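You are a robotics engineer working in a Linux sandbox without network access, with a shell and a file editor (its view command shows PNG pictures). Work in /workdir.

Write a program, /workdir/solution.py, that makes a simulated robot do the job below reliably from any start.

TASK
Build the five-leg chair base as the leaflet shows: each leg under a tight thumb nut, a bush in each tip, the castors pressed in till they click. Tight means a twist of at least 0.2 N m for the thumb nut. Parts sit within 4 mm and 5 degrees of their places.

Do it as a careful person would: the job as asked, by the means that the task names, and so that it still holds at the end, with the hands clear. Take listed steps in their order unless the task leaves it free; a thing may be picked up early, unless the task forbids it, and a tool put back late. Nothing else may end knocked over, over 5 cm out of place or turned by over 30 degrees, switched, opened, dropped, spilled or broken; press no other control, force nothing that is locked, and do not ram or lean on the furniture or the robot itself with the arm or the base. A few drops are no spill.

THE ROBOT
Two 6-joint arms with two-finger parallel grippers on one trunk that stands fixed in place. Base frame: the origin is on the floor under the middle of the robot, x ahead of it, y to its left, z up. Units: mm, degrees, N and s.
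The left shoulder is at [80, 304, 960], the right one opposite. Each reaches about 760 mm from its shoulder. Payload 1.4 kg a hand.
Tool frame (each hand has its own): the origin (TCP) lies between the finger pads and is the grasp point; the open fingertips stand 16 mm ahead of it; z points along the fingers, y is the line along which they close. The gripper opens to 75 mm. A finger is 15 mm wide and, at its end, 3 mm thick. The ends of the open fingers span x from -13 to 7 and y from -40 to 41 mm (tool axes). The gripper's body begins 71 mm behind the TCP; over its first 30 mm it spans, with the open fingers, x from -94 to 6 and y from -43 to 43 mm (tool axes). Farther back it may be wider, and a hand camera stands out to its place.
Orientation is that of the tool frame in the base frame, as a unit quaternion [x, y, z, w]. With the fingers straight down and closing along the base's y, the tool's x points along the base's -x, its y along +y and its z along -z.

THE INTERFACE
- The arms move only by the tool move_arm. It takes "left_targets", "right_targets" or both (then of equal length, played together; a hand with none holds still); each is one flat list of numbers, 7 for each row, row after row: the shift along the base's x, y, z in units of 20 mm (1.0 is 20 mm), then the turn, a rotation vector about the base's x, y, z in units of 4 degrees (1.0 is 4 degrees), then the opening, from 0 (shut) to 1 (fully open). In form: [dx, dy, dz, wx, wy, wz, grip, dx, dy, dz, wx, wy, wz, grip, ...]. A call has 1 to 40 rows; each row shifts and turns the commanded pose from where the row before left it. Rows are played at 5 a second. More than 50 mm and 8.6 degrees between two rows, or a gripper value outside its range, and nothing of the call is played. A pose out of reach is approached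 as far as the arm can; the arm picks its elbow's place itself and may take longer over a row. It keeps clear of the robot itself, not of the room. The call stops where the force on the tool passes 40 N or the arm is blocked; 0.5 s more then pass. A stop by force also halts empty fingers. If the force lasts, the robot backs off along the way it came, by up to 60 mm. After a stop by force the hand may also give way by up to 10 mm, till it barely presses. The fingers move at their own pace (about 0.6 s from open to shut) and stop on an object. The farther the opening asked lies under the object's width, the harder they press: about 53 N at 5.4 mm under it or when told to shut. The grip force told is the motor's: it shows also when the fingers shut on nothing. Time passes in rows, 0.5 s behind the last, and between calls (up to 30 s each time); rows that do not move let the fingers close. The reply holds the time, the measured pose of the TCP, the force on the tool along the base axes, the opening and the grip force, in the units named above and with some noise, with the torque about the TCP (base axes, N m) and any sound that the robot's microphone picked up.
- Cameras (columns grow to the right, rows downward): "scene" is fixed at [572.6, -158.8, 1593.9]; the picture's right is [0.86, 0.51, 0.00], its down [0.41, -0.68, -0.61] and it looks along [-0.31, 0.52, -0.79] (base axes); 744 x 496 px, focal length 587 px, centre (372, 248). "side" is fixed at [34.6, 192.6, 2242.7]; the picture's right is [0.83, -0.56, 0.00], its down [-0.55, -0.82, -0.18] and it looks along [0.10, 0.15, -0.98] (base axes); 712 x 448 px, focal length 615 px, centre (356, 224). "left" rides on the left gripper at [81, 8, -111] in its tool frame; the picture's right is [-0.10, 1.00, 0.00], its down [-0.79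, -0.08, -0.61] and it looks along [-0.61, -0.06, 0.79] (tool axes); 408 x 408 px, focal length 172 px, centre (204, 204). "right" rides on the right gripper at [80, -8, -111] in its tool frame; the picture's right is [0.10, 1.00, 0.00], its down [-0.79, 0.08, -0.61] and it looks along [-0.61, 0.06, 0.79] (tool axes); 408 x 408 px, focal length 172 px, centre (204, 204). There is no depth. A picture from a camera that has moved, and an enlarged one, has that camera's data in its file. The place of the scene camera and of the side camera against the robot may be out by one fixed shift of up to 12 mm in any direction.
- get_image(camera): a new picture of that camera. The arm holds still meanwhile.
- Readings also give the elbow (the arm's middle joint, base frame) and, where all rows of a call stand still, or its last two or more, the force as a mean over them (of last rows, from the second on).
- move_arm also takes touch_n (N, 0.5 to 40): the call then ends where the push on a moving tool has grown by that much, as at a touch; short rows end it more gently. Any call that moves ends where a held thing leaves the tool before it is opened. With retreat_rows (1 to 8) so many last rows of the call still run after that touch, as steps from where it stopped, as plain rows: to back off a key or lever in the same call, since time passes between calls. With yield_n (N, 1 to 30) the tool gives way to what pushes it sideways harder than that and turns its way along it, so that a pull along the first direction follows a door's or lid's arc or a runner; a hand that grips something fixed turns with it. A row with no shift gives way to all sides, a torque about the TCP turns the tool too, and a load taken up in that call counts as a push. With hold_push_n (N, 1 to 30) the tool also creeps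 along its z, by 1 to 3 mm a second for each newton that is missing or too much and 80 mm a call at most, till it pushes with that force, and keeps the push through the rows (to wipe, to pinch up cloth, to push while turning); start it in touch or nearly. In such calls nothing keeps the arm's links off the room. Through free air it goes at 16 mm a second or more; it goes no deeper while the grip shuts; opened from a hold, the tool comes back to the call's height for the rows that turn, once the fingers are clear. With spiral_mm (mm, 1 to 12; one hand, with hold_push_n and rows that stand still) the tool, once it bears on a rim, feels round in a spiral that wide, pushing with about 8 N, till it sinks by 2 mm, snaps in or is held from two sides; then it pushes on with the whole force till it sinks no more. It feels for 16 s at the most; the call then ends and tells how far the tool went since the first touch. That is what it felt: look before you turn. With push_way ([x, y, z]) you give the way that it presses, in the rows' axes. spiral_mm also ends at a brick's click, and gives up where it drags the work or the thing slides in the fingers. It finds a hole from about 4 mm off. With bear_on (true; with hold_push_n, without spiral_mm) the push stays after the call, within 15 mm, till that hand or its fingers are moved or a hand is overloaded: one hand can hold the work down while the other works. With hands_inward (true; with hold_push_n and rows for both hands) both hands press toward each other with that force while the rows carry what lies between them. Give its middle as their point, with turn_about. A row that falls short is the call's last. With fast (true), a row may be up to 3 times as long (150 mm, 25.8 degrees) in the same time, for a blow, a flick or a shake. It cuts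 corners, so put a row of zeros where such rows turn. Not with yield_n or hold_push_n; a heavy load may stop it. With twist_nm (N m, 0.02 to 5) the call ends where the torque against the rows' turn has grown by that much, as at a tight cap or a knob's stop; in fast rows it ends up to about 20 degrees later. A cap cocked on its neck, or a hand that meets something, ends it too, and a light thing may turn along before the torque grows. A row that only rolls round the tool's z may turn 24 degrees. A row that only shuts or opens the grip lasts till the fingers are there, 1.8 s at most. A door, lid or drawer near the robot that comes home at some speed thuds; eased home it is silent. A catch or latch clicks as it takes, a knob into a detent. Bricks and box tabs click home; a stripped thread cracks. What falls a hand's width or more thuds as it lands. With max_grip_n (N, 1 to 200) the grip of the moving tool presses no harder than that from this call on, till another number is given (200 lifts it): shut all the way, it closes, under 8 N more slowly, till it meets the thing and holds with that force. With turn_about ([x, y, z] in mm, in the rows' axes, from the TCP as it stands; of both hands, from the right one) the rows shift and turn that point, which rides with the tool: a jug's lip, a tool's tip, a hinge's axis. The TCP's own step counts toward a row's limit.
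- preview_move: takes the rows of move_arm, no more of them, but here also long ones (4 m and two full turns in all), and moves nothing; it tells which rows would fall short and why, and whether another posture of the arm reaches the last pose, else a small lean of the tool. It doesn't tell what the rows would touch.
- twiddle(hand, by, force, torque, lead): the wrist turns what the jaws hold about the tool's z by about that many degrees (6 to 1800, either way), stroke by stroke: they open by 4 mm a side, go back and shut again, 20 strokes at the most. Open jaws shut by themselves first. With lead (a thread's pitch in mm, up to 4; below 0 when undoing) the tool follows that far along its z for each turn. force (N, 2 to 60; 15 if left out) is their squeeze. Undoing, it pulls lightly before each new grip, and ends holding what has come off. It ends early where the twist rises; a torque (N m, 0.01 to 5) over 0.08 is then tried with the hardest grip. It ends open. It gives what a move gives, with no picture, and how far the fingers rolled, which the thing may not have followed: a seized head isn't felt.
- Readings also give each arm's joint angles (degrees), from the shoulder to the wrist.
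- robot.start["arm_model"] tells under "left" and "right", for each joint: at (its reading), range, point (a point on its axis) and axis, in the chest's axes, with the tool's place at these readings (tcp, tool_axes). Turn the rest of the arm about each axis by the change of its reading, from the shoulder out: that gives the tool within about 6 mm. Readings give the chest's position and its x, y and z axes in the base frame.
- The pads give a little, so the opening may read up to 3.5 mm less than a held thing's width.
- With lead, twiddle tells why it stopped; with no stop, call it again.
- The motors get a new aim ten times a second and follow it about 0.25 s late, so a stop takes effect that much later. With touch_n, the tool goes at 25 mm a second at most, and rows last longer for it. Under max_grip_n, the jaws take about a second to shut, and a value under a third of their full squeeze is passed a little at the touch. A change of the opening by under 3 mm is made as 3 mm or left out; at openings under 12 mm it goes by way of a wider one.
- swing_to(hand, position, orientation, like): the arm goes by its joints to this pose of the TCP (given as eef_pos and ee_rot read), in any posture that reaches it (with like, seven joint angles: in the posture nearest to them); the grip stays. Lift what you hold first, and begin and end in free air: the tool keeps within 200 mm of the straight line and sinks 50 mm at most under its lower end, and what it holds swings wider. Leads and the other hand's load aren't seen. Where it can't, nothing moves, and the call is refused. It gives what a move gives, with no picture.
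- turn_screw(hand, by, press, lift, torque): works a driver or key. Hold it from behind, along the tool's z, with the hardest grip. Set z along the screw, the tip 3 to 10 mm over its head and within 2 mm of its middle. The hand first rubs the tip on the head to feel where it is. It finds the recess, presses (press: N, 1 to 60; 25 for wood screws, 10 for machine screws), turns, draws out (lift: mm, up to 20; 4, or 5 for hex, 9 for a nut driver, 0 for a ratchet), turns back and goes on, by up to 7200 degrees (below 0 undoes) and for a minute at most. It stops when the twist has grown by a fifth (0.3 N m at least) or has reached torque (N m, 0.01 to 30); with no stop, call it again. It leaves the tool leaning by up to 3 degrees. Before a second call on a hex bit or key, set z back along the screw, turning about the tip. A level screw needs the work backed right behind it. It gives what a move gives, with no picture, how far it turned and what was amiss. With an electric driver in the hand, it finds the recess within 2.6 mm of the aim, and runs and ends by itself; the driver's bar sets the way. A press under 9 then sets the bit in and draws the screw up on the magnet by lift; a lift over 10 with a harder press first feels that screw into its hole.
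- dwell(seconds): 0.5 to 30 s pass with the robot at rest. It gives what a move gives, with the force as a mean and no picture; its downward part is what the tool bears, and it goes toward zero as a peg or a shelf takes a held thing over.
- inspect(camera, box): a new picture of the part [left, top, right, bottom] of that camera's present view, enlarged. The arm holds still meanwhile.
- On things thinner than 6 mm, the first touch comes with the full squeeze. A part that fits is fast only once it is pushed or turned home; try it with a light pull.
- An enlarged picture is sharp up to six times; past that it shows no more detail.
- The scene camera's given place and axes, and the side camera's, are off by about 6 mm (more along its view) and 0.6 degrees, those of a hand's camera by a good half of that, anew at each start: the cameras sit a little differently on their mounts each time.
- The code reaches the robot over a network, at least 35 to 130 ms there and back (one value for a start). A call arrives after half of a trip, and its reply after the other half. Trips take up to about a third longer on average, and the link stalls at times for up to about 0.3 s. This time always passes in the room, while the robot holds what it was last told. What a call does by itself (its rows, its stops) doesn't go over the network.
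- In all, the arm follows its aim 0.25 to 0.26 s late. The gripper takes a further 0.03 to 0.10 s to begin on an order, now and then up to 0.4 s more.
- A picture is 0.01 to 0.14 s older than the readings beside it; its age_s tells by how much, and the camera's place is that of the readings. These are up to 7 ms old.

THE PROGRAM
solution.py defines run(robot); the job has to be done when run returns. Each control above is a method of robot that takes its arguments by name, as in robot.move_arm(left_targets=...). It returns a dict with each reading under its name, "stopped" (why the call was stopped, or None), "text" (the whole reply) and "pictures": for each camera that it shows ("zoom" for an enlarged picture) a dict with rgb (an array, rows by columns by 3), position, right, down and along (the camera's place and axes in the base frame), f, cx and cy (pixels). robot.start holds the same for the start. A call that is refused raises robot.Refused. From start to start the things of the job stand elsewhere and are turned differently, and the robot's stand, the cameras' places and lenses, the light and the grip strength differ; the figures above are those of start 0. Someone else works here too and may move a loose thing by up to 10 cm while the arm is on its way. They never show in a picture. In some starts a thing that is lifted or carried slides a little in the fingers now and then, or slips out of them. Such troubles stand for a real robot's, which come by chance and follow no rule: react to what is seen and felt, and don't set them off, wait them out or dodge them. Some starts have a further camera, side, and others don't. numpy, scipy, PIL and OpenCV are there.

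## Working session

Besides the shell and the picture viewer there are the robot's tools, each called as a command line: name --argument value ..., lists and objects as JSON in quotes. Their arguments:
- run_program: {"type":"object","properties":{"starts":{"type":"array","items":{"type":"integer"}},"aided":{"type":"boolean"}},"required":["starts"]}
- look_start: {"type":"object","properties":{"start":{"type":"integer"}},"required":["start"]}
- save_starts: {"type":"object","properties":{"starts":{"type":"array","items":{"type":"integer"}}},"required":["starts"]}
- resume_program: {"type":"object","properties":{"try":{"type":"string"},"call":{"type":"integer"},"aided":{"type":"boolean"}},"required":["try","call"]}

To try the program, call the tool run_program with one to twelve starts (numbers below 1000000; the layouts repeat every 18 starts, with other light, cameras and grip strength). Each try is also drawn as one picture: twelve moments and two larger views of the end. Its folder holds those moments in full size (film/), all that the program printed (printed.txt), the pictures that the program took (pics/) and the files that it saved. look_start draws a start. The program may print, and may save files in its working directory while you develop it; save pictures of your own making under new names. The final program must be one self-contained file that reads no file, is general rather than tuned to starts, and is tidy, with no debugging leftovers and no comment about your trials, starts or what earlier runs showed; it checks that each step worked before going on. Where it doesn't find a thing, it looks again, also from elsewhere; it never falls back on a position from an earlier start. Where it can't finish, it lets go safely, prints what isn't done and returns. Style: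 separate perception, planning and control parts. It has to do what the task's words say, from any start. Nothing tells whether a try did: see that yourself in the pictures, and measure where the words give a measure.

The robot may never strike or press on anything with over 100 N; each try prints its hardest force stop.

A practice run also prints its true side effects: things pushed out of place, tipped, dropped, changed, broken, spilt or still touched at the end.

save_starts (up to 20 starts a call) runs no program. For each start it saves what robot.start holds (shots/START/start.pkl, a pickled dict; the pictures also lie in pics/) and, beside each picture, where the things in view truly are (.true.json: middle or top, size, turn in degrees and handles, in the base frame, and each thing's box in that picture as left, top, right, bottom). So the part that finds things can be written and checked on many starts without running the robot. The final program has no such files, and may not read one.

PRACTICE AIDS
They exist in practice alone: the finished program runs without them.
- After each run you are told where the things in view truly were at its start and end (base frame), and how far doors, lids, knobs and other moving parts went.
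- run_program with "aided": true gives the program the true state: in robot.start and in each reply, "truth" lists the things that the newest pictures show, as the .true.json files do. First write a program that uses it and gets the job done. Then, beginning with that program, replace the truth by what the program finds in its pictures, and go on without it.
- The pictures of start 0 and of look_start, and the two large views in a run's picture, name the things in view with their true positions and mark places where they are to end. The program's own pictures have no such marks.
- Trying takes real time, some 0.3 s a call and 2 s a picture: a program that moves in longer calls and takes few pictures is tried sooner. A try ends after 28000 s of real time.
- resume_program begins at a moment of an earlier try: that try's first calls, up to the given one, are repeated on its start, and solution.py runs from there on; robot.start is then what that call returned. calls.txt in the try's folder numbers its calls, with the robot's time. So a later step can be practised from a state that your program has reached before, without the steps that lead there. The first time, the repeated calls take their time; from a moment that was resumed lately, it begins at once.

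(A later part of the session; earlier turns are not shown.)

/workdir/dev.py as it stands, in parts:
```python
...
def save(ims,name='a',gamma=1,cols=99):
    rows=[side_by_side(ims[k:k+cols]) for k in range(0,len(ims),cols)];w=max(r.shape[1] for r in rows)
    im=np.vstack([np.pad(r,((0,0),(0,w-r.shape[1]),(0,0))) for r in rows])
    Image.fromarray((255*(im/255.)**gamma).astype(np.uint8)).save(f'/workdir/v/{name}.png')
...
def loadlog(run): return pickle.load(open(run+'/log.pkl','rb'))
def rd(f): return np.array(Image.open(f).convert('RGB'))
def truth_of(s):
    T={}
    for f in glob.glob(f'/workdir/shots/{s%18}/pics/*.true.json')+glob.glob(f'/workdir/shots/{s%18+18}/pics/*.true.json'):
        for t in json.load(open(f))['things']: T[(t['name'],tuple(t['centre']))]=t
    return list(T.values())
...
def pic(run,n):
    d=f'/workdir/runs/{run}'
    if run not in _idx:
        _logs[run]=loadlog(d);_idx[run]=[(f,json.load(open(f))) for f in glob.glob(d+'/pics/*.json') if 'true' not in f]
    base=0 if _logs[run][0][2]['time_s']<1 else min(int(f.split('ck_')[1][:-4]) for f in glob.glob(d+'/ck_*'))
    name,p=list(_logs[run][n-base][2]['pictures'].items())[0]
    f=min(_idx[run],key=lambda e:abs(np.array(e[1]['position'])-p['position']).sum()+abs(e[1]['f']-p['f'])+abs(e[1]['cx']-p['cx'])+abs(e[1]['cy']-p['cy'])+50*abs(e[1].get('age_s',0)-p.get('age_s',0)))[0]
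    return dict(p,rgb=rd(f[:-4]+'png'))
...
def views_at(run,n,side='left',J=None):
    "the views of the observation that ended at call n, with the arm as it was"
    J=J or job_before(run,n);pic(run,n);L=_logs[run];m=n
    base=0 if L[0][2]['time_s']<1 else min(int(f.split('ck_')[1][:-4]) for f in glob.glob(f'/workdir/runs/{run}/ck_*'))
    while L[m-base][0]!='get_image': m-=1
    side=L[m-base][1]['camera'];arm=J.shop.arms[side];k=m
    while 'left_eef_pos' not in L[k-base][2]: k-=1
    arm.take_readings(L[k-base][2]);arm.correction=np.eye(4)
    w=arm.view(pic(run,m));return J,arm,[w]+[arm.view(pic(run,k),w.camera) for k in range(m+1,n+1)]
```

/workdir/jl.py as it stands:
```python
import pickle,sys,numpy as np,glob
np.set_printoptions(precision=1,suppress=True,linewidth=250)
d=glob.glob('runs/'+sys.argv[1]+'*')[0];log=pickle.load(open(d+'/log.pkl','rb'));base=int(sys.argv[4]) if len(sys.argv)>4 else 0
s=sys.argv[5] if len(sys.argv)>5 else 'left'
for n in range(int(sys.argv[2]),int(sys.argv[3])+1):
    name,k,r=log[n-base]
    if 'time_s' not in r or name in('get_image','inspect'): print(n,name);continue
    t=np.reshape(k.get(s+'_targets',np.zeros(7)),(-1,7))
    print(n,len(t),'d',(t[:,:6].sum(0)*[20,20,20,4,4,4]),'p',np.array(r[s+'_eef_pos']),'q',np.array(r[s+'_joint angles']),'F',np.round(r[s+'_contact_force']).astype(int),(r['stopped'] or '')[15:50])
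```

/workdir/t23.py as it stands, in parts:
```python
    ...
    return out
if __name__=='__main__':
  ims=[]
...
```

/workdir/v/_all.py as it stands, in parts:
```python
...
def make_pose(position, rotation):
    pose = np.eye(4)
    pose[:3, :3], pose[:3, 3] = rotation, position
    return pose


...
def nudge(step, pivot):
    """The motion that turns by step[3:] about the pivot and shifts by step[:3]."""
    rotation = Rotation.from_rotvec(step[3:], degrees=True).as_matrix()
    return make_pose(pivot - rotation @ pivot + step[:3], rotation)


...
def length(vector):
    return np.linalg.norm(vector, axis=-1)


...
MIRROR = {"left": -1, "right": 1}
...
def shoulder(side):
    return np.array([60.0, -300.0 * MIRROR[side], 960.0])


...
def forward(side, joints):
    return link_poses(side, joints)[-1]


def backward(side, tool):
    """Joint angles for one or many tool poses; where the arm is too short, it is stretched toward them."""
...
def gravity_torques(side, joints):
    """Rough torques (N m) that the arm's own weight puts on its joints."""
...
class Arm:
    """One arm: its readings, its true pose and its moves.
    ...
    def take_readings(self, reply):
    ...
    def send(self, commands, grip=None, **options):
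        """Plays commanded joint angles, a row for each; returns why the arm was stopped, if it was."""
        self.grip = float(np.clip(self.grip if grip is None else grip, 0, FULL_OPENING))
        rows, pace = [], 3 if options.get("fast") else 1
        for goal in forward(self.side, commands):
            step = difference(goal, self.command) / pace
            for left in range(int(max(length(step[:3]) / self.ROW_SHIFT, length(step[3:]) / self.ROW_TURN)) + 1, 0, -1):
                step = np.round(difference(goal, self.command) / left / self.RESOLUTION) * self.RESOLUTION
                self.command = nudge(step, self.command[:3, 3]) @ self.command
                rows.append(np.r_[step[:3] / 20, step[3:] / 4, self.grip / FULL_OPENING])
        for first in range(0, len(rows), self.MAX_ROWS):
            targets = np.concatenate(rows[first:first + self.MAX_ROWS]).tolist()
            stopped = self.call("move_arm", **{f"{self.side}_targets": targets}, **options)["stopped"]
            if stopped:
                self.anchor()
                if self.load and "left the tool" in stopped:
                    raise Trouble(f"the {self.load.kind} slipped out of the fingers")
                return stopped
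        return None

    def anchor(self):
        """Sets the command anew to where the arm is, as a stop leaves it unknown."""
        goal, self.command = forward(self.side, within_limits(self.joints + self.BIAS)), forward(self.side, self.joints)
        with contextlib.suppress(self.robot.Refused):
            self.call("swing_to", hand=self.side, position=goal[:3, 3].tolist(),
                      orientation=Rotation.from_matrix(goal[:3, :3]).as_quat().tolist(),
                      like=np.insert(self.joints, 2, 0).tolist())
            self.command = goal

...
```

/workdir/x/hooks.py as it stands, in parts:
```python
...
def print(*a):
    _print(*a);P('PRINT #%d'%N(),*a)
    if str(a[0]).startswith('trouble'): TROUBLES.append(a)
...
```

```bash
cd /workdir; grep -v '^CK' runs/041_start41/out.txt | cut -c1-200
```

```text
survey #110 8 missing [0, 0, 0, 0] weak ['nut [ 692 -122  760] t0 53/0.67', 'castor [ 575 -180  804] t1 109/0.67', 'bush [ 751 -195  759] t0 71/0.65']
  lower #116 [1.1 -0.2 3.1] [-2.5 0.2 -2.0] [0.2 -0.5 -0.3]
hub [-48.0 42.0 0.0] [-46.2 38.5 -0.0 0.0 0.0 0.9] 2,-1/499,799 16,-6/498,799 16,-8/497,799 16,-9/496,799 16,-10/488,800 15,-9/478,800 14,-10/465,800 12,-9/452,800 2,0/454,799 1,0/454,799
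MOVE Pick leg [623 500 760] t0 146/0.96 c19 l t41 J5+33 J6+59 el45 op43
  recheck #133 True 0.95 [0.9 0.4 0.0 0.0 0.0 0.1] 
  lower #137 [-0.9 -2.6 1.2] [0.7 -0.2 4.6] [2.5 0.8 3.2] [0.2 0.9 0.9]
  grasp w24.2/24.8 [5.1 0.0 2.3 0.0 0.5 -0.0]
  held #142 0.98 [-3.2 0.3 -1.3 -0.1 0.8 0.2] 
  dest None [345. 119. 749.] t0 l t41 J5+42 J6+105 el111
  held #146 0.97 [0.0 0.2 -0.0 -0.4 -0.1 0.3] 
  lower #147 [-0.9 0.2 0.6]
  recheck #152 True 1.00 [0.6 1.8 0.0 0.0 0.0 0.1] 
MOVE Pick leg [345 121 761] t0 146/1.00 c1 l t10 J5-9 J6-91 el114 op43
  recheck #155 True 0.99 [-0.0 -0.1 0.0 0.0 0.0 0.0] 
  lower #156 [-0.1 -0.5 -0.6]
  grasp w24.5/24.8 [0.5 0.0 -0.3 0.0 0.2 0.0]
  held #161 0.97 [-0.7 0.3 -0.7 -0.5 -0.0 0.0] 
  dest 4 [558. 170. 775.] t0 l t10 J5-3 J6-19 el64
  held #166 0.99 [-0.1 0.1 0.1 -0.2 -0.1 -0.0] 
  held #170 0.99 [0.0 0.0 -0.1 -0.1 0.0 0.0] 
  peck #172 IN aside [0.0 0.0] at [-0.1 -0.3 32.4] h 26.3 end [0.4 -0.9] Fz2 el59 [-4.8 0.9 -1.3] [-3.5 -0.1 -1.6] [-0.1 -0.3 0.4]
  sink #177 h2.2 [-0.7 0.1 0.6 0.1 1.3] Fz8
  occupant #183 leg 4 0.95 home [-0.4 0.7 0.9 0.7 -0.3 1.1] 
MOVE Drag nut [753 -92 751] t0 75/0.78 c-20 r t51 J5+4 J6-88 el34 op0
  recheck #187 True 0.75 [-0.5 1.3 0.0 0.0 0.0 0.0] 
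  recheck #194 False 0.75 [-1.3 -4.5 0.0 0.0 0.0 0.0] 
  drag plan [-29.8 -18.4] went [-31.6 -21.6 0.0 0.0 0.0 0.0] [-0.2 -1.0 2.4] [1.1 0.2 2.1]
PRINT #194 trouble: the nut did not follow the fingers
survey #206 1 missing [0, 0, 0, 0] weak ['castor [ 575 -180  804] t1 109/0.67']
MOVE Pick nut [ 686 -124  760] t0 62/0.75 c34 r t50 J5+39 J6+41 el30 op37
  recheck #209 True 0.71 [0.7 -0.8 0.0 0.0 0.0 0.0] 
  lower #213 [-0.6 0.4 -3.3] [-1.8 -0.2 -2.1] [5.2 -0.8 -3.3] [-4.0 -0.6 1.1]
PRINT #213 trouble: the hand met something on its way down
survey #225 1 missing [0, 0, 0, 0] weak ['nut [753 -92 751] t0 61/0.68']
MOVE Pick nut [ 686 -125  760] t0 69/0.72 c42 r t50 J5+39 J6+41 el31 op37
  recheck #228 True 0.69 [0.8 -0.8 0.0 0.0 0.0 0.0] 
  lower #232 [-1.9 -0.6 -3.1] [1.2 0.8 -3.5] [0.1 0.7 4.8] [-0.9 0.2 0.4]
  grasp w25.5/26.2 [13.7 0.0 7.4 -0.0 0.4 -0.0]
  held #236 0.52 [-36.3 0.9 13.2 1.0 -56.4 -2.2] 
  dest None [381.  11. 749.] t0 r t6 J5+0 J6-14 el53
  held #239 0.48 [0.3 0.7 -0.1 0.1 0.1 -0.0] 
  lower #242 [1.4 1.5 0.8] [1.7 0.3 2.0] [-0.5 -0.8 -0.9]
  recheck #247 True 0.97 [-9.9 -19.2 0.9 -0.2 -0.1 119.8] 
MOVE Pick nut [370  -9 760] t0 82/0.97 c0 l t0 J5+1 J6-97 el86 op44
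  recheck #251 True 0.93 [-0.3 0.0 0.0 0.0 0.0 0.0] 
  lower #252 [0.0 -1.0 1.6]
  grasp w25.8/26.2 [0.3 0.0 2.0 0.0 0.3 0.0]
  held #256 0.95 [-1.2 -0.0 -0.5 0.4 0.3 0.1] 
  dest 4 [508. 206. 797.] t0 l t1 J5+2 J6+94 el71
  held #260 0.95 [0.1 -0.0 -0.0 -0.1 0.2 0.0] 
  peck #262 IN aside [0.0 0.0] at [0.5 0.1 9.5] h 7.1 end [0.2 0.3] Fz6 el70 [0.1 0.1 2.2] [0.5 0.1 -0.5]
  !! move_arm #312 stopped in row 20 (left hand): the held thing left the tool; the commanded pose is now the measured one []
PRINT #313 trouble: the left arm was stopped in row 20 (left hand): the held thing left the tool; the commanded pose is now the measured one
  occupant #319 nut 4 0.99 home [-0.2 -0.0 0.4 -0.1 -0.0 0.0] 
  occupant #322 nut 4 0.88 home [-0.2 0.2 0.6 0.0 -0.0 0.0] 
survey #331 1 missing [0, 0, 0, 0] weak ['nut [753 -92 751] t0 61/0.68']
MOVE Pick nut [509 205 809] t0 73/0.88 c1 l t0 J5+1 J6-91 el72 op44
  lower #337 [1.3 -0.1 2.3] [0.4 -2.0 0.4] [-0.9 -0.4 1.1]
  grasp w25.2/26.2 [0.2 0.0 1.5 0.0 0.4 0.0]
  strokes 0.08 0.09 0.05 0.08 0.07 0.06 0.09 0.09 0.06 0.07 0.03 0.13 -0.25 0.10 0.12
  tighten 0.00/30 0.31/30 0.35/28 0.29/23 0.42/18 0.52/14
  occupant #361 nut 4 0.85 home [-0.2 0.0 0.3 -0.1 0.2 0.0] 
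MOVE Pick bush [587 -43 768] t0 83/0.77 c10 l t40 J5+3 J6+6 el54 op42
  recheck #364 True 0.85 [-0.1 -0.1 0.0 0.0 0.0 0.0] 
  lower #367 [1.0 -1.2 4.9] [-0.7 0.3 3.6] [-0.4 -1.4 1.2]
  grasp w22.8/24.1 [2.1 0.0 0.6 0.0 0.4 0.0]
  held #371 0.88 [-1.1 0.0 -0.1 -0.1 -0.2 0.1] 
  dest 4 [616. 133. 781.] t0 l t40 J5-1 J6+1 el76
  held #375 0.92 [-0.0 0.0 0.0 0.1 -0.0 -0.0] 
  peck #378 -- aside [0.0 0.0] at [0.6 -1.1 16.6] h 14.6 14.2 end [1.2 -0.9] Fz10 el75 [-0.9 0.1 2.9] [0.6 -1.1 2.6]
  peck #380 IN aside [-0.5 0.5] at [-1.5 -0.0 14.4] h 9.5 end [-0.3 -0.3] Fz4 el76 [-1.0 -0.5 0.4]
  sink #382 h2.9 [0.1 1.5 0.0 -0.2 0.6] Fz5
  occupant #387 bush 4 0.84 home [0.0 -0.3 0.4 0.1 -0.0 -0.0] 
MOVE Pick castor [ 575 -180  805] t3 128/0.81 c23 r t27 J5+8 J6+12 el83 op67
  recheck #391 True 0.94 [-0.4 0.0 0.1 0.4 -0.2 -0.1] 
  lower #394 [-0.1 -1.5 2.1] [0.0 -1.3 2.7] [0.0 0.3 0.5]
  grasp w48.5/48.6 [1.5 0.0 0.6 0.0 0.3 0.0]
  held #398 0.95 [-2.7 0.5 1.9 -0.6 -3.9 0.3] 
  dest None [288.  44. 766.] t47 r t21 J5-17 J6+54 el65
  held #401 0.91 [-0.1 -0.0 0.1 0.1 -0.2 0.2] 
  lower #403 [0.2 -1.6 2.0] [0.5 -0.7 2.2]
  recheck #408 True 0.91 [-6.0 1.6 -6.7 -3.5 -11.2 0.1] 
MOVE Pick castor [313  37 777] t36 187/0.91 c10 l t6 J5-2 J6+30 el91 op67
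  recheck #412 True 0.95 [-0.3 0.4 -0.2 -0.1 -0.2 -0.0] 
  lower #413 [0.2 -0.8 0.4]
  grasp w48.2/48.6 [0.3 0.0 0.8 0.0 -0.0 0.0]
  held #417 0.93 [0.6 0.1 -0.1 0.1 0.1 0.2] 
  dest 4 [616. 133. 803.] t0 l t30 J5-1 J6-1 el48
  held #422 0.93 [1.0 0.0 -1.8 0.1 3.6 0.2] 
  held #426 0.93 [0.4 -0.0 -0.8 -0.1 1.3 -0.1] 
  peck #428 IN aside [0.0 0.0] at [-0.5 -0.1 20.0] h 11.4 end [-1.2 0.6] Fz2 el57 [-5.5 0.4 -8.4] [-3.2 -0.4 0.7] [-0.5 -0.1 0.8]
  sink #430 h0.4 [-0.6 2.7 0.2 0.2 0.6] Fz5
  !! move_arm #433 stopped in row 4 (left hand): the arm was blocked; the commanded pose is now the measured one []
  !! move_arm #435 stopped in row 7 (left hand): the arm was blocked; the commanded pose is now the measured one ['heard: snap']
  press [-0.4 0.1 0.9] 9/835.0 2/834.6 1/837.8 5/833.8 0/836.0 -2/836.3
  occupant #442 castor 4 0.96 home [0.0 0.1 1.2 -0.2 -0.2 -0.6] 
  occupant #445 castor 4 0.86 home [-0.2 -0.8 2.0 0.2 0.1 -0.9] 
PRINT #446 not done: 4 of the 5 places lack their leg
PRINT #446 not done: 4 of the 5 places lack their nut
PRINT #446 not done: 4 of the 5 places lack their bush
PRINT #446 not done: 4 of the 5 places lack their castor
END t927 cpu101
```

```bash
cd /workdir && grep -v '^CK' runs/041_start48/out.txt | cut -c1-200
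```

```text
survey #110 8 missing [0, 0, 0, 0] weak []
  lower #114 [0.1 0.1 1.1]
hub [-30.0 6.0 0.0] [-26.3 7.1 0.0 0.0 0.0 -3.3] 1,-0/490,805 13,-6/487,806 12,-9/482,806 14,-8/476,806 16,-8/471,806 15,-9/465,806 14,-9/460,806 2,1/463,805 1,0/463,805
MOVE Pick leg [564 536 763] t0 151/0.90 c20 l t50 J5+46 J6+61 el37 op43
  recheck #130 True 0.94 [1.2 1.1 0.0 0.0 0.0 0.0] 
  lower #133 [-1.9 -0.5 -0.1] [-1.4 -0.3 -3.3] [2.0 0.7 0.5]
  grasp w24.6/24.8 [1.6 -0.0 -0.7 -0.0 -0.4 -0.0]
  held #138 0.91 [-0.9 0.4 -1.0 0.1 0.4 0.0] 
  dest None [325.  92. 752.] t0 l t50 J5+49 J6+90 el119
  held #143 0.91 [0.0 -0.1 -0.1 0.0 -0.0 -0.0] 
  lower #144 [-0.1 0.9 0.0]
  recheck #149 True 1.00 [0.8 2.2 0.0 -0.0 0.0 -0.1] 
MOVE Pick leg [326  95 763] t0 151/1.00 c2 l t10 J5-10 J6-108 el113 op43
  recheck #152 True 0.97 [0.2 -0.7 0.0 0.0 -0.0 0.1] 
  lower #153 [-0.2 0.8 -0.7]
  grasp w24.6/24.8 [-0.7 0.0 -0.0 0.0 0.2 0.0]
  held #158 0.99 [-0.5 0.3 -0.6 -0.2 -0.5 -0.3] 
  dest 0 [540. 123. 778.] t0 l t10 J5-4 J6-23 el65
  held #163 0.98 [0.0 0.1 0.0 -0.3 -0.0 0.0] 
  held #167 0.97 [0.3 0.2 -0.3 -0.3 0.1 0.1] 
  peck #169 IN aside [0.0 0.0] at [-1.1 0.2 31.3] h 24.7 end [-0.5 0.8] Fz1 el58 [-2.8 1.5 -2.6] [-2.0 1.1 -0.3] [-1.1 0.2 -0.7]
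  sink #175 h2.7 [-0.7 0.5 0.2 -0.5 -1.4] Fz4
  occupant #181 leg 0 0.91 home [-0.2 0.5 0.6 0.1 0.1 -1.3] 
MOVE Pick castor [ 671 -151  774] t84 141/0.81 c14 r t44 J5+28 J6+30 el43 op68
  recheck #185 True 0.79 [-0.2 0.4 0.1 -0.3 -0.4 -0.6] 
  lower #188 [0.9 1.1 5.2] [1.2 0.8 5.3] [-0.6 1.4 1.6]
  grasp w50.3/50.0 [4.5 0.0 4.4 -0.0 -0.1 0.0]
  held #192 0.79 [3.2 1.1 -5.2 -7.2 4.9 -0.7] 
  dest None [472.  34. 776.] t90 r t26 J5+23 J6-104 el73
  held #195 0.87 [-6.2 1.7 7.7 -3.8 -2.5 -1.3] 
  dest None [472.  34. 776.] t90 r t30 J5+25 J6-105 el80
  lower #198 [-1.5 1.5 1.9] [-0.1 0.6 1.9]
  recheck #203 True 0.83 [1.9 0.4 -0.3 -0.3 -0.2 -0.4] 
MOVE Pick nut [ 710 -140  754] t0 28/0.78 c28 r t51 J5-14 J6-19 el43 op44
  recheck #206 True 0.68 [1.0 1.1 0.0 0.0 0.0 0.0] 
  lower #209 [-1.2 -0.0 2.1] [-3.7 -0.6 -2.3] [3.4 1.3 6.4]
PRINT #209 trouble: the hand met something on its way down
survey #221 1 missing [0, 0, 0, 0] weak []
MOVE Pick nut [584 -38 763] t0 88/0.91 c15 r t30 J5-1 J6-4 el44 op44
  recheck #224 True 0.83 [0.4 1.0 0.0 0.0 0.0 0.0] 
  lower #227 [0.2 0.0 5.0] [-2.0 0.0 -0.1] [0.0 0.0 2.4]
  grasp w25.7/26.2 [1.0 0.0 1.8 0.0 -0.1 0.0]
  held #231 0.87 [-2.0 0.1 -1.0 -0.0 -0.6 -0.1] 
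  dest None [289. 116. 752.] t0 r t29 J5+0 J6-1 el93
  held #234 0.85 [0.2 -0.0 -0.4 -0.0 0.0 0.0] 
  lower #235 [-0.5 -1.0 1.0]
  recheck #240 True 0.92 [1.2 -3.2 0.0 0.0 0.0 0.0] 
MOVE Pick nut [289 111 764] t0 88/0.92 c0 l t0 J5-1 J6+100 el131 op44
  recheck #244 True 0.92 [0.5 0.8 0.0 0.0 0.0 0.0] 
  lower #246 [-0.7 1.7 -1.0] [-0.5 0.2 0.3]
  grasp w25.4/26.2 [0.1 0.0 0.8 0.0 -0.1 0.0]
  held #250 0.98 [-0.1 -0.0 -0.1 -0.0 0.9 0.0] 
  dest 0 [494. 160. 800.] t0 l t1 J5+0 J6+91 el72
  held #254 0.92 [0.3 -0.0 -0.2 0.1 0.3 -0.0] 
  peck #256 IN aside [0.0 0.0] at [-0.5 -0.0 7.9] h 7.5 end [-0.3 -0.0] Fz4 el71 [1.1 1.4 1.3] [-0.5 -0.0 -2.1]
  strokes 0.08 0.08 0.10 0.10 0.11 0.06 0.08 0.10 0.07 0.05 0.09 0.25
  tighten -0.01/23 0.34/23 0.38/21 0.52/18
  occupant #313 nut 0 0.89 home [0.1 -0.0 0.1 -0.2 0.1 0.0] 
MOVE Pick bush [646 -67 771] t0 92/0.84 c19 l t50 J5-1 J6-1 el37 op42
  recheck #316 True 0.76 [-0.5 0.9 0.0 0.0 0.0 0.0] 
  lower #318 [0.8 1.5 3.7] [-1.2 1.3 -1.2]
  grasp w22.6/24.1 [1.1 0.0 1.6 0.0 -0.2 0.0]
  held #322 0.95 [-3.0 -0.0 -1.1 0.0 0.0 -0.1] 
  dest 0 [594.  77. 784.] t0 l t50 J5+9 J6+7 el92
  held #326 0.97 [-0.6 -0.1 0.7 0.1 -0.1 -0.1] 
  peck #328 -- aside [0.0 0.0] at [-0.1 0.7 14.3] h 14.0 end [-0.3 0.3] Fz6 el91 [0.5 -0.1 2.4] [-0.1 0.7 0.3]
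  peck #330 -- aside [0.0 -0.5] at [0.1 -0.0 14.6] h 14.2 end [0.3 0.1] Fz7 el90 [0.1 0.5 0.6]
  held #333 0.94 [-0.2 -0.0 0.3 0.1 0.1 -0.1] 
  peck #335 -- aside [1.0 -0.5] at [1.9 -1.7 16.0] h 16.1 end [4.6 -2.0] Fz4 el90 [-1.1 0.8 -1.0] [0.9 -1.2 2.0]
  peck #337 -- aside [-1.5 0.0] at [-0.9 -1.5 15.7] h 14.8 end [0.1 -0.5] Fz5 el91 [0.6 -1.5 1.7]
  held #340 0.99 [-0.0 -0.0 0.0 0.1 0.1 -0.1] 
  peck #343 IN aside [-1.5 0.5] at [-0.7 1.3 15.5] h 10.0 6.7 end [-0.1 0.8] Fz4 el92 [-0.9 1.6 0.9] [0.8 0.8 1.5]
  sink #345 h4.7 [-0.6 0.7 0.2 -0.2 0.2] Fz8
  occupant #350 bush 0 0.85 home [-0.1 0.6 0.2 -0.1 -0.6 0.0] 
MOVE Pick castor [473   0 778] t90 141/0.83 c64 r t35 J5-36 J6+73 el39 op68
  recheck #354 True 0.86 [-1.0 -0.6 -0.4 -0.1 0.6 -0.0] 
  lower #357 [-1.6 0.2 -3.4] [-1.9 0.2 2.2] [0.7 0.6 2.5]
  grasp w49.9/50.0 [-3.1 0.0 2.1 -0.0 -3.3 0.0]
  held #361 0.87 [7.9 -12.3 8.8 20.1 -0.1 -14.6] 
  dest None [267. 149. 760.] t88 r t61 J5-9 J6+20 el128
  held #364 0.83 [-0.7 1.0 -0.1 -1.2 -0.3 2.0] 
  lower #365 [-0.8 0.2 -0.2]
  recheck #370 True 0.82 [1.0 1.8 0.0 -0.4 -0.7 1.6] 
MOVE Pick castor [289 130 778] t87 141/0.82 c37 r t27 J5-28 J6+90 el59 op67
  recheck #373 True 0.91 [-1.3 -1.1 1.3 0.5 3.0 -1.2] 
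  lower #375 [1.0 0.9 3.0] [-0.6 0.6 1.1]
  grasp w48.4/48.6 [-1.8 0.0 1.6 0.0 -0.6 0.0]
  held #379 0.95 [-0.9 0.1 -1.9 0.1 -0.3 0.3] 
  dest 0 [594.  78. 806.] t0 r t59 J5-18 J6-13 el68
  held #385 0.93 [0.2 -0.1 0.1 0.0 0.2 -0.1] 
  peck #387 -- aside [0.0 0.0] at [-0.8 0.5 21.0] h 20.6 end [3.0 3.0] Fz4 el67 [-3.2 -2.6 -1.1] [-0.8 0.5 1.8]
  peck #389 IN aside [0.5 0.0] at [-1.4 -1.2 16.0] h 10.3 end [-0.9 -1.0] Fz2 el67 [-1.9 -1.2 -3.2]
  sink #391 h0.3 [-3.1 -2.4 -0.5 0.5 -0.3] Fz6
  occupant #396 castor 0 0.97 NOT [-0.6 -0.5 2.0 0.4 -0.0 -90.2] 
MOVE NoneType
  occupant #400 castor 0 0.81 NOT [-0.2 0.1 2.4 0.2 0.3 -90.3] 
  occupant #403 castor 0 0.84 NOT [-0.3 0.4 2.5 -0.1 0.1 -90.5] 
survey #470 8 missing [0, 0, 0, 0] weak []
MOVE NoneType
  occupant #473 castor 0 0.84 NOT [-0.1 0.1 2.2 0.1 0.3 -90.3] 
  occupant #476 castor 0 0.82 NOT [-0.5 0.3 2.4 -0.3 0.0 -90.5] 
survey #561 8 missing [0, 0, 0, 0] weak []
MOVE NoneType
  occupant #564 castor 0 0.85 NOT [-0.3 0.1 2.8 0.3 0.3 -90.2] 
  occupant #567 castor 0 0.82 NOT [-0.4 0.1 2.6 -0.3 0.1 -90.4] 
survey #634 8 missing [0, 0, 0, 0] weak []
MOVE NoneType
PRINT #635 not done: 4 of the 5 places lack their leg
PRINT #635 not done: 4 of the 5 places lack their nut
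PRINT #635 not done: 4 of the 5 places lack their bush
PRINT #635 not done: 5 of the 5 places lack their castor
END t1307 cpu685
```

```bash
cd /workdir && python jl.py 041_start41 187 192 0 right | cut -c1-200; python jl.py 041_start41 429 438 | cut -c1-200; python - <<'E'
from dev import *
for s in range(18):
    T=truth_of(s);out=[]
    for t in T:
        c=np.array(t['centre']);d=min(length((c-shoulder(k))[:2]) for k in MIRROR)
        if d>665 and t['name'] in('thumb nut','castor bush','braked castor','base leg'): out.append('%s %d(%d,%d,%d)'%(t['name'].split()[1],d,*c))
    print(s,*out)
save([rd('runs/041_start41/o0187_obs.jpg'),rd('runs/041_start41/o0194_obs.jpg')],gamma=.7)
E
```

```text
187 inspect
188 13 d [ -7.9   0.2 -25.   -0.5   1.7  -0.1] p [741.8 -88.9 781.5] q [ 21.7  83.    0.   35.4   9.7  94.1 -88.1] F [-5 -2  4] 
189 13 d [-0.1  0.6 -7.4 -0.1 -0.   0. ] p [743.1 -87.7 775.2] q [ 21.7  84.5   0.   33.8   9.5  94.  -88. ] F [3 0 2] 
190 5 d [-0.3  0.  -5.   0.  -0.6 -0.6] p [744.6 -87.5 775.1] q [ 21.9  84.8   0.   34.2   7.6  94.9 -87.7] F [1 0 4] 
191 14 d [-28.8 -29.1  11.6  -0.3   1.6   0.4] p [ 713.6 -108.5  768.3] q [ 21.1  72.9   0.   60.3  -5.5  94.2 -88.4] F [12  5 -3] 
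192 6 d [ 6.5  5.7 46.3  0.4 -2.4  0.4] p [ 712.5 -109.2  795.9] q [ 21.1  68.8   0.   61.6  -2.5  94.3 -88.5] F [12  5 -5] 
429 3 d [-10.7   4.6   1.2  -0.8   0.9  -1.7] p [609.8 131.  838.3] q [16.9 54.6  0.  60.3 32.4 89.3 -0.4] F [13 -3  3] 
430 3 d [ -3.4   0.6 -19.7   0.1   1.4   0.5] p [610.4 130.3 837. ] q [17.  54.6  0.  60.5 32.  89.3 -0.4] F [ 7 -2  5] 
431 6 d [ 13.7   2.6  13.9  -0.9  -1.9 -15.2] p [610.4 132.5 837.5] q [ 15.1  55.9   0.   57.8  35.   79.9 -14.8] F [-8  2  0] 
432 4 d [-50.4  14.3 -57.    4.5  12.1   1. ] p [608.1 132.5 835. ] q [ 15.2  56.    0.   58.1  35.3  80.  -14.9] F [-3  0  9] 
433 4 d [-38.7  12.2 -36.5   3.    8.9   0.2] p [611.1 130.2 834.6] q [ 15.2  56.2   0.   58.   34.2  79.6 -14.7] F [0 0 2] 4 (left hand): the arm was blocked;
434 1 d [0. 0. 0. 0. 0. 0.] p [612.  129.4 837.8] q [ 15.3  55.9   0.   57.9  34.2  79.5 -14.7] F [-2  1  1] 
435 7 d [-132.    43.8 -130.3   10.9   31.4    0.9] p [609.3 131.4 833.8] q [ 15.1  56.3   0.   57.8  35.   79.5 -14.8] F [ 2 -2  5] 7 (left hand): the arm was blocked;
436 1 d [0. 0. 0. 0. 0. 0.] p [610.5 130.8 836. ] q [ 15.1  56.2   0.   57.6  34.9  79.3 -14.8] F [-2  1  0] 
437 3 d [ 1.1  1.1  3.7  0.2 -0.5  0.2] p [610.7 131.  836.3] q [ 15.1  56.2   0.   57.5  35.   79.4 -14.8] F [-8  2 -2] 
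438 2 d [ 0.3 -1.5 -1.2 -0.4  0.1 -0.3] p [610.7 131.2 836.3] q [ 15.1  56.2   0.   57.5  35.   79.4 -14.8] F [-5  1 -2] 
0
1 bush 700(710,-40,750)
2 bush 683(721,-126,751)
3 bush 732(756,-71,751)
4
5 bush 694(747,-195,751)
6
7 bush 737(745,-28,751)
8 bush 676(719,-149,750) bush 676(684,-40,760)
9 bush 669(671,-27,760)
10 bush 729(759,-92,751)
11 bush 682(726,-153,751)
12
13 bush 683(714,-100,750)
14 bush 730(750,-60,751) bush 723(720,4,750)
15
16 bush 670(694,-83,760)
17 bush 703(704,-16,751)
```

View /workdir/v/a.png

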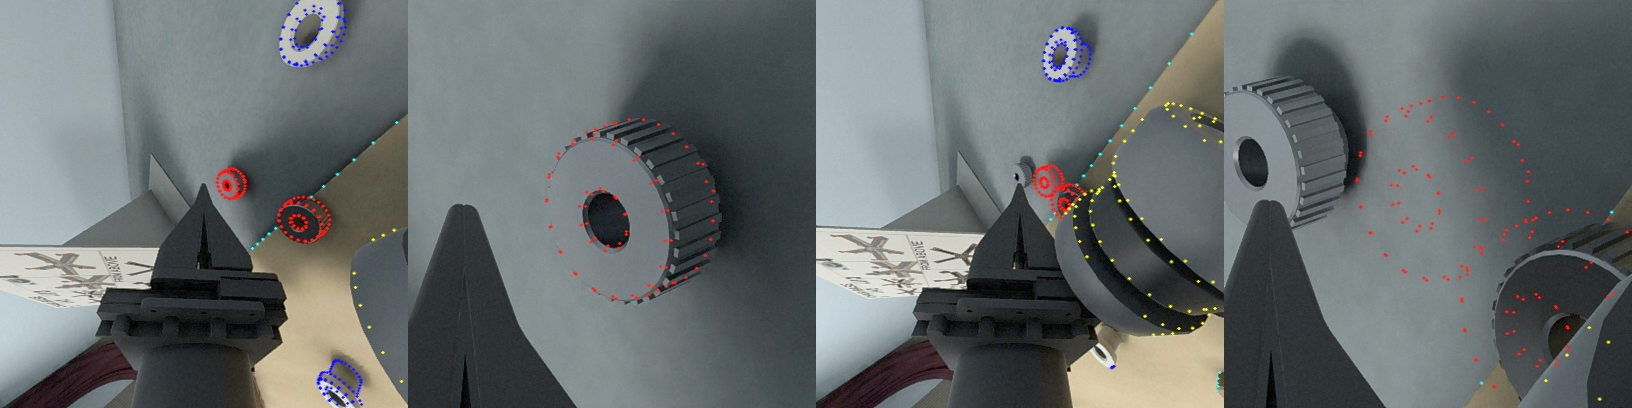

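```bash
cd /workdir && cat > t34.py <<'E'
from dev import *
def replay(run):
    L=loadlog('runs/'+run);C={};Q={};out=[]
    for s in MIRROR:
        r=L[0][2];C[s]=make_pose(r[s+'_eef_pos'],Rotation.from_quat(r[s+'_ee_rot']).as_matrix())
    class A: pass
    for n,(name,k,r) in enumerate(L):
        if name=='swing_to' and 'refused' not in r: C[k['hand']]=make_pose(k['position'],Rotation.from_quat(k['orientation']).as_matrix())
        if name=='move_arm' and 'refused' not in r:
            for s in MIRROR:
                if s+'_targets' not in k: continue
                path=[backward(s,C[s])]
                for row in np.reshape(k[s+'_targets'],(-1,7)):
                    C[s]=nudge(row[:6]*[20,20,20,4,4,4],C[s][:3,3])@C[s];path.append(backward(s,C[s]))
                a=A();a.side=s;Arm.take_readings(a,r)
                if r['stopped']: C[s]=forward(s,a.joints);continue
                out.append((n,s,np.array(path),a.joints,a.force))
    return out
if __name__=='__main__':
  for run in ('041_start41','041_start48'):
    rows=[]
    for n,s,path,q,F in replay(run):
        if len(path)<13 or abs(path[-1]-path[-3]).max()>.02: continue
        d=path[-3]-path[-10]
        if abs(d-np.sign(d)*0).max()>9 or not(abs(d[0]-.61)<.1 and d[1]>0 and abs(d[5]-1.05)<.2): continue
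        rows.append((n,s[0],gravity_torques(s,q),d*8/7,path[-1]-q,q))
    rows.sort(key=lambda r:r[2][1]);print(run)
    for n,s,g,d,lag,q in rows[::1 if len(rows)<30 else 2]: print(n,s,'g%.1f %.1f %.1f el%.0f'%(*g[1:4],q[2]),'way',d[1:5].round(1),'err',(lag-Arm.BIAS-Arm.LAG*np.sign(d)).round(2))
E
python t34.py
```

```text
041_start41
156 l g8.3 4.1 0.1 el114 way [ 2.5  1.9 -5.1  1.2] err [-0.07 -0.33  0.39 -0.39  0.02 -0.01]
413 l g10.1 4.5 0.0 el90 way [ 1.8  1.6 -3.7  1.7] err [-0.03  0.01  0.12 -0.03  0.08  0.15]
114 l g10.7 5.3 0.7 el89 way [ 2.   1.6 -3.7  2.1] err [ 0.03  0.27  0.26 -0.32  0.07  0.05]
252 l g10.7 4.7 0.2 el86 way [ 2.1  1.7 -4.2  1.6] err [ 0.04  0.23  0.03 -0.05  0.3  -0.08]
336 l g11.3 5.1 0.2 el72 way [ 1.9  1.6 -3.4  1.8] err [-0.05  0.1   0.26 -0.03  0.37 -0.02]
335 l g11.3 5.1 0.2 el72 way [ 1.9  1.7 -3.4  1.8] err [ 0.18  0.2   0.24 -0.16  0.38  0.16]
392 r g11.3 5.7 0.9 el84 way [ 1.9  1.6 -3.5  2.3] err [ 0.36  0.5  -0.46  0.25  0.63  0.3 ]
394 r g11.4 5.7 0.9 el83 way [ 2.   1.6 -3.5  2.3] err [ 0.2   0.59 -0.36  0.1   0.22  0.28]
403 r g11.7 4.7 -0.1 el67 way [ 1.4  1.4 -3.3  1.9] err [ 0.29  0.81 -0.79  0.24  0.18  0.24]
167 l g12.0 5.4 0.3 el58 way [ 1.7  1.6 -2.8  2. ] err [-0.08 -0.15 -0.34 -0.65  0.04  0.02]
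373 l g12.1 6.0 1.1 el75 way [ 1.8  1.6 -3.3  2.4] err [ 0.05  0.5  -0.26 -0.19  0.22  0.09]
376 l g12.2 6.0 1.1 el75 way [ 1.8  1.6 -3.4  2.4] err [ 0.01  0.32  0.36 -0.6   0.3  -0.06]
242 r g12.3 5.1 0.0 el55 way [ 1.6  1.6 -3.1  1.7] err [0.09 0.05 0.11 0.05 0.04 0.31]
427 l g12.8 6.1 1.0 el56 way [ 1.6  1.5 -2.6  2.3] err [ 0.03  0.18 -0.19 -0.67  0.41  0.13]
419 l g13.1 6.0 0.9 el42 way [ 1.5  1.5 -2.2  2.2] err [-0.16 -0.24 -1.07  0.08 -0.17 -0.18]
367 l g13.6 6.1 1.1 el54 way [ 1.7  1.6 -3.6  2.8] err [-0.05  0.46  0.01 -0.19  0.31 -0.11]
365 l g13.6 6.1 1.1 el52 way [ 1.7  1.5 -3.5  2.7] err [ 0.09  0.06  1.   -0.99  0.48  0.09]
137 l g13.6 5.9 0.9 el45 way [ 1.9  1.6 -3.7  2.6] err [-0.01  0.04  1.08 -1.12  0.2  -0.05]
213 r g14.2 6.1 1.0 el29 way [ 1.9  1.6 -3.8  2.8] err [ 0.   -0.25  0.31 -1.17  0.26  0.01]
229 r g14.2 6.1 1.0 el29 way [ 2.   1.5 -3.9  2.9] err [ 0.13  0.17 -0.65 -0.02  0.62  0.19]
210 r g14.2 6.1 1.0 el29 way [ 1.9  1.7 -3.9  2.9] err [ 0.06 -0.24 -0.04  0.13  0.47  0.09]
230 r g14.2 6.1 1.0 el27 way [ 1.9  1.7 -3.9  2.9] err [ 0.01 -0.38 -0.39  0.89  0.19  0.05]
188 r g14.5 6.4 1.4 el35 way [ 2.4  1.6 -5.9  2.7] err [ 0.11  0.45 -0.16 -0.54  0.14  0.19]
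041_start48
246 l g6.9 3.7 0.3 el131 way [ 2.8  2.  -5.7  1.2] err [ 0.15 -0.01 -0.05 -0.2   0.04 -0.01]
144 l g8.3 3.7 0.2 el119 way [ 2.9  1.9 -5.5  1.6] err [-0.03  0.   -0.1   0.03 -0.29  0.05]
365 r g9.1 3.9 1.5 el128 way [ 4.1 -0.3 -3.6  2.5] err [-0.07  0.26  0.29 -1.05  0.01 -0.14]
235 r g11.0 5.3 1.0 el94 way [ 2.2  1.6 -4.3  2.5] err [-0.05  0.14  0.18 -0.64 -0.17 -0.12]
255 l g11.3 5.2 0.3 el71 way [ 1.6  1.5 -2.6  1.8] err [ 0.11  0.1  -0.52  0.59  0.06 -0.15]
324 l g11.5 5.9 1.3 el90 way [ 2.1  1.6 -3.9  2.6] err [ 0.09  0.16  0.42 -0.62  0.22 -0.01]
341 l g11.5 5.8 1.3 el91 way [ 2.2  1.6 -4.2  2.6] err [ 0.16  0.2   0.5  -0.82  0.13  0.27]
327 l g11.6 5.8 1.3 el91 way [ 2.2  1.6 -4.2  2.6] err [ 0.15  0.19  0.19 -0.45  0.29  0.14]
334 l g11.6 5.8 1.3 el89 way [ 2.2  1.6 -4.1  2.7] err [ 0.06  0.21  0.4  -0.6   0.19  0.17]
197 r g11.8 5.3 0.7 el80 way [ 2.4  1.7 -5.   2.5] err [-0.04  0.35  0.16 -0.58  0.59  0.08]
164 l g12.1 5.6 0.5 el58 way [ 1.6  1.6 -2.6  2.2] err [ 0.12  0.01 -0.47 -0.27  0.02 -0.01]
375 r g12.6 5.1 0.3 el58 way [ 1.1  1.2 -3.   2.8] err [ 0.06  0.08  0.24 -0.2   0.55  0.1 ]
382 r g13.1 6.3 1.4 el67 way [ 1.6  1.5 -2.9  3. ] err [ 0.03  0.3   0.02 -1.32 -0.08 -0.08]
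388 r g13.1 6.3 1.4 el67 way [ 1.6  1.5 -3.1  3. ] err [-0.04 -0.01  0.24 -1.54 -0.12 -0.18]
355 r g13.2 5.3 0.2 el38 way [ 0.9  1.2 -2.5  3.2] err [-0.05 -0.13 -0.64  0.49  0.17 -0.27]
131 l g13.7 5.8 0.8 el37 way [ 1.9  1.7 -3.7  3.1] err [ 0.19  0.33 -0.3  -0.48  0.65 -0.22]
225 r g13.8 6.1 1.0 el42 way [ 1.6  1.5 -3.2  3. ] err [ 0.01  0.33  0.48 -0.76 -0.05 -0.1 ]
227 r g13.8 6.1 1.0 el43 way [ 1.6  1.5 -3.2  3. ] err [-0.05  0.6  -0.27 -0.35 -0.06 -0.16]
188 r g13.9 6.1 1.1 el43 way [ 1.9  1.7 -4.   3.2] err [-0.03  0.37  0.45 -0.56  0.59  0.05]
186 r g13.9 6.1 1.1 el41 way [ 1.9  1.6 -3.9  3.1] err [ 0.02  0.2   0.83 -0.87  0.31 -0.01]
208 r g14.3 6.3 1.3 el42 way [ 1.7  1.5 -3.9  3.3] err [ 0.    0.61 -0.85 -0.74  0.14 -0.04]
317 l g14.4 6.4 1.4 el36 way [ 1.5  1.5 -3.   3.1] err [ 0.21  0.47 -0.16 -0.24  0.25  0.01]
```

```bash
cd /workdir && cat > t35.py <<'E'
from t34 import *
D=[]
for run in sorted(os.path.basename(d) for d in glob.glob('runs/034_*')+glob.glob('runs/041_*')):
    for n,s,path,q,F in replay(run):
        if len(path)<8 or abs(path[-1]-path[-3]).max()>.02 or q[2]<38: continue
        d=path[-3]-path[-4];dd=np.diff(path[:-2],axis=0)[-5:]
        ok=(np.abs(np.sign(dd).sum(0))==5)&(abs(dd.sum(0))>.5)&(abs(d)<.8)
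        D.append((run,s,gravity_torques(s,q),np.sign(d),ok,path[-1]-q,abs(d)))
G,Sg,OK,Lg,V=(np.array([d[k] for d in D]) for k in(2,3,4,5,6));runs=np.array([d[0][-2:]+d[1][0] for d in D])
def rob(A,b):
    w=np.ones(len(b))
    for _ in range(12):
        x=np.linalg.lstsq(A*w[:,None],b*w,rcond=None)[0];r=b-A@x;s=1.48*np.median(abs(r));w=1/np.sqrt(1+(r/(2*s))**2)
    return x,s,r
for j in range(6):
    m=OK[:,j];s=Sg[m,j];g=G[m,j];A=np.c_[s,s*abs(g),1+0*g,g,s*V[m,j]]
    x,sd,r=rob(A,Lg[m,j]);print('J%d'%(j+1),m.sum(),(s>0).sum(),x.round(3),'sd%.2f'%sd,'|g| %.1f'%abs(g).mean(),' '.join('%s%+.2f'%(k,np.median((r*s)[runs[m]==k])) for k in sorted(set(runs[m])) if (runs[m]==k).sum()>12))
E
python t35.py
```

```text
J1 564 286 [ 0.27  0.   -0.04  0.   -0.19] sd0.27 |g| 0.0 36l+0.08 37l-0.03 39l+0.01 40l+0.04 40r+0.08 41l-0.02 42l-0.10 48l+0.13 49l+0.02 51l-0.07 52l-0.02
J2 372 177 [ 0.44  0.1   0.07 -0.03 -0.02] sd0.30 |g| 11.0 36l+0.05 37l+0.10 39l+0.08 40l+0.01 40r+0.08 41l-0.02 41r+0.01 42l+0.06 48l-0.03 48r+0.05 49l-0.08 51l-0.16 52l+0.12
J3 388 187 [ 0.15  0.11 -0.15  0.    0.4 ] sd0.38 |g| 5.2 36l-0.14 37l-0.11 39l+0.14 40r+0.08 41l-0.03 42l+0.11 48l-0.05 48r+0.07 49l-0.06 51l+0.20 52l-0.02
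J4 411 67 [ 0.62 -0.01  0.04 -0.35  0.06] sd0.38 |g| 0.4 36l+0.18 37l+0.09 39l-0.13 41l+0.13 42l+0.07 48l-0.02 48r+0.15 49l-0.10 51l+0.03 52l-0.10
J5 241 131 [ 0.49  1.44  0.08 -0.69  0.08] sd0.25 |g| 0.1 36l+0.09 39l+0.20 41l+0.09 42l-0.10 48l-0.02 48r-0.07 49l+0.05 52l-0.07
J6 237 160 [0.54 2.77 0.02 4.85 0.1 ] sd0.21 |g| 0.0 36l+0.09 37l-0.09 39l-0.17 41l-0.01 42l+0.07 48l-0.00 48r-0.14 52l+0.05
```

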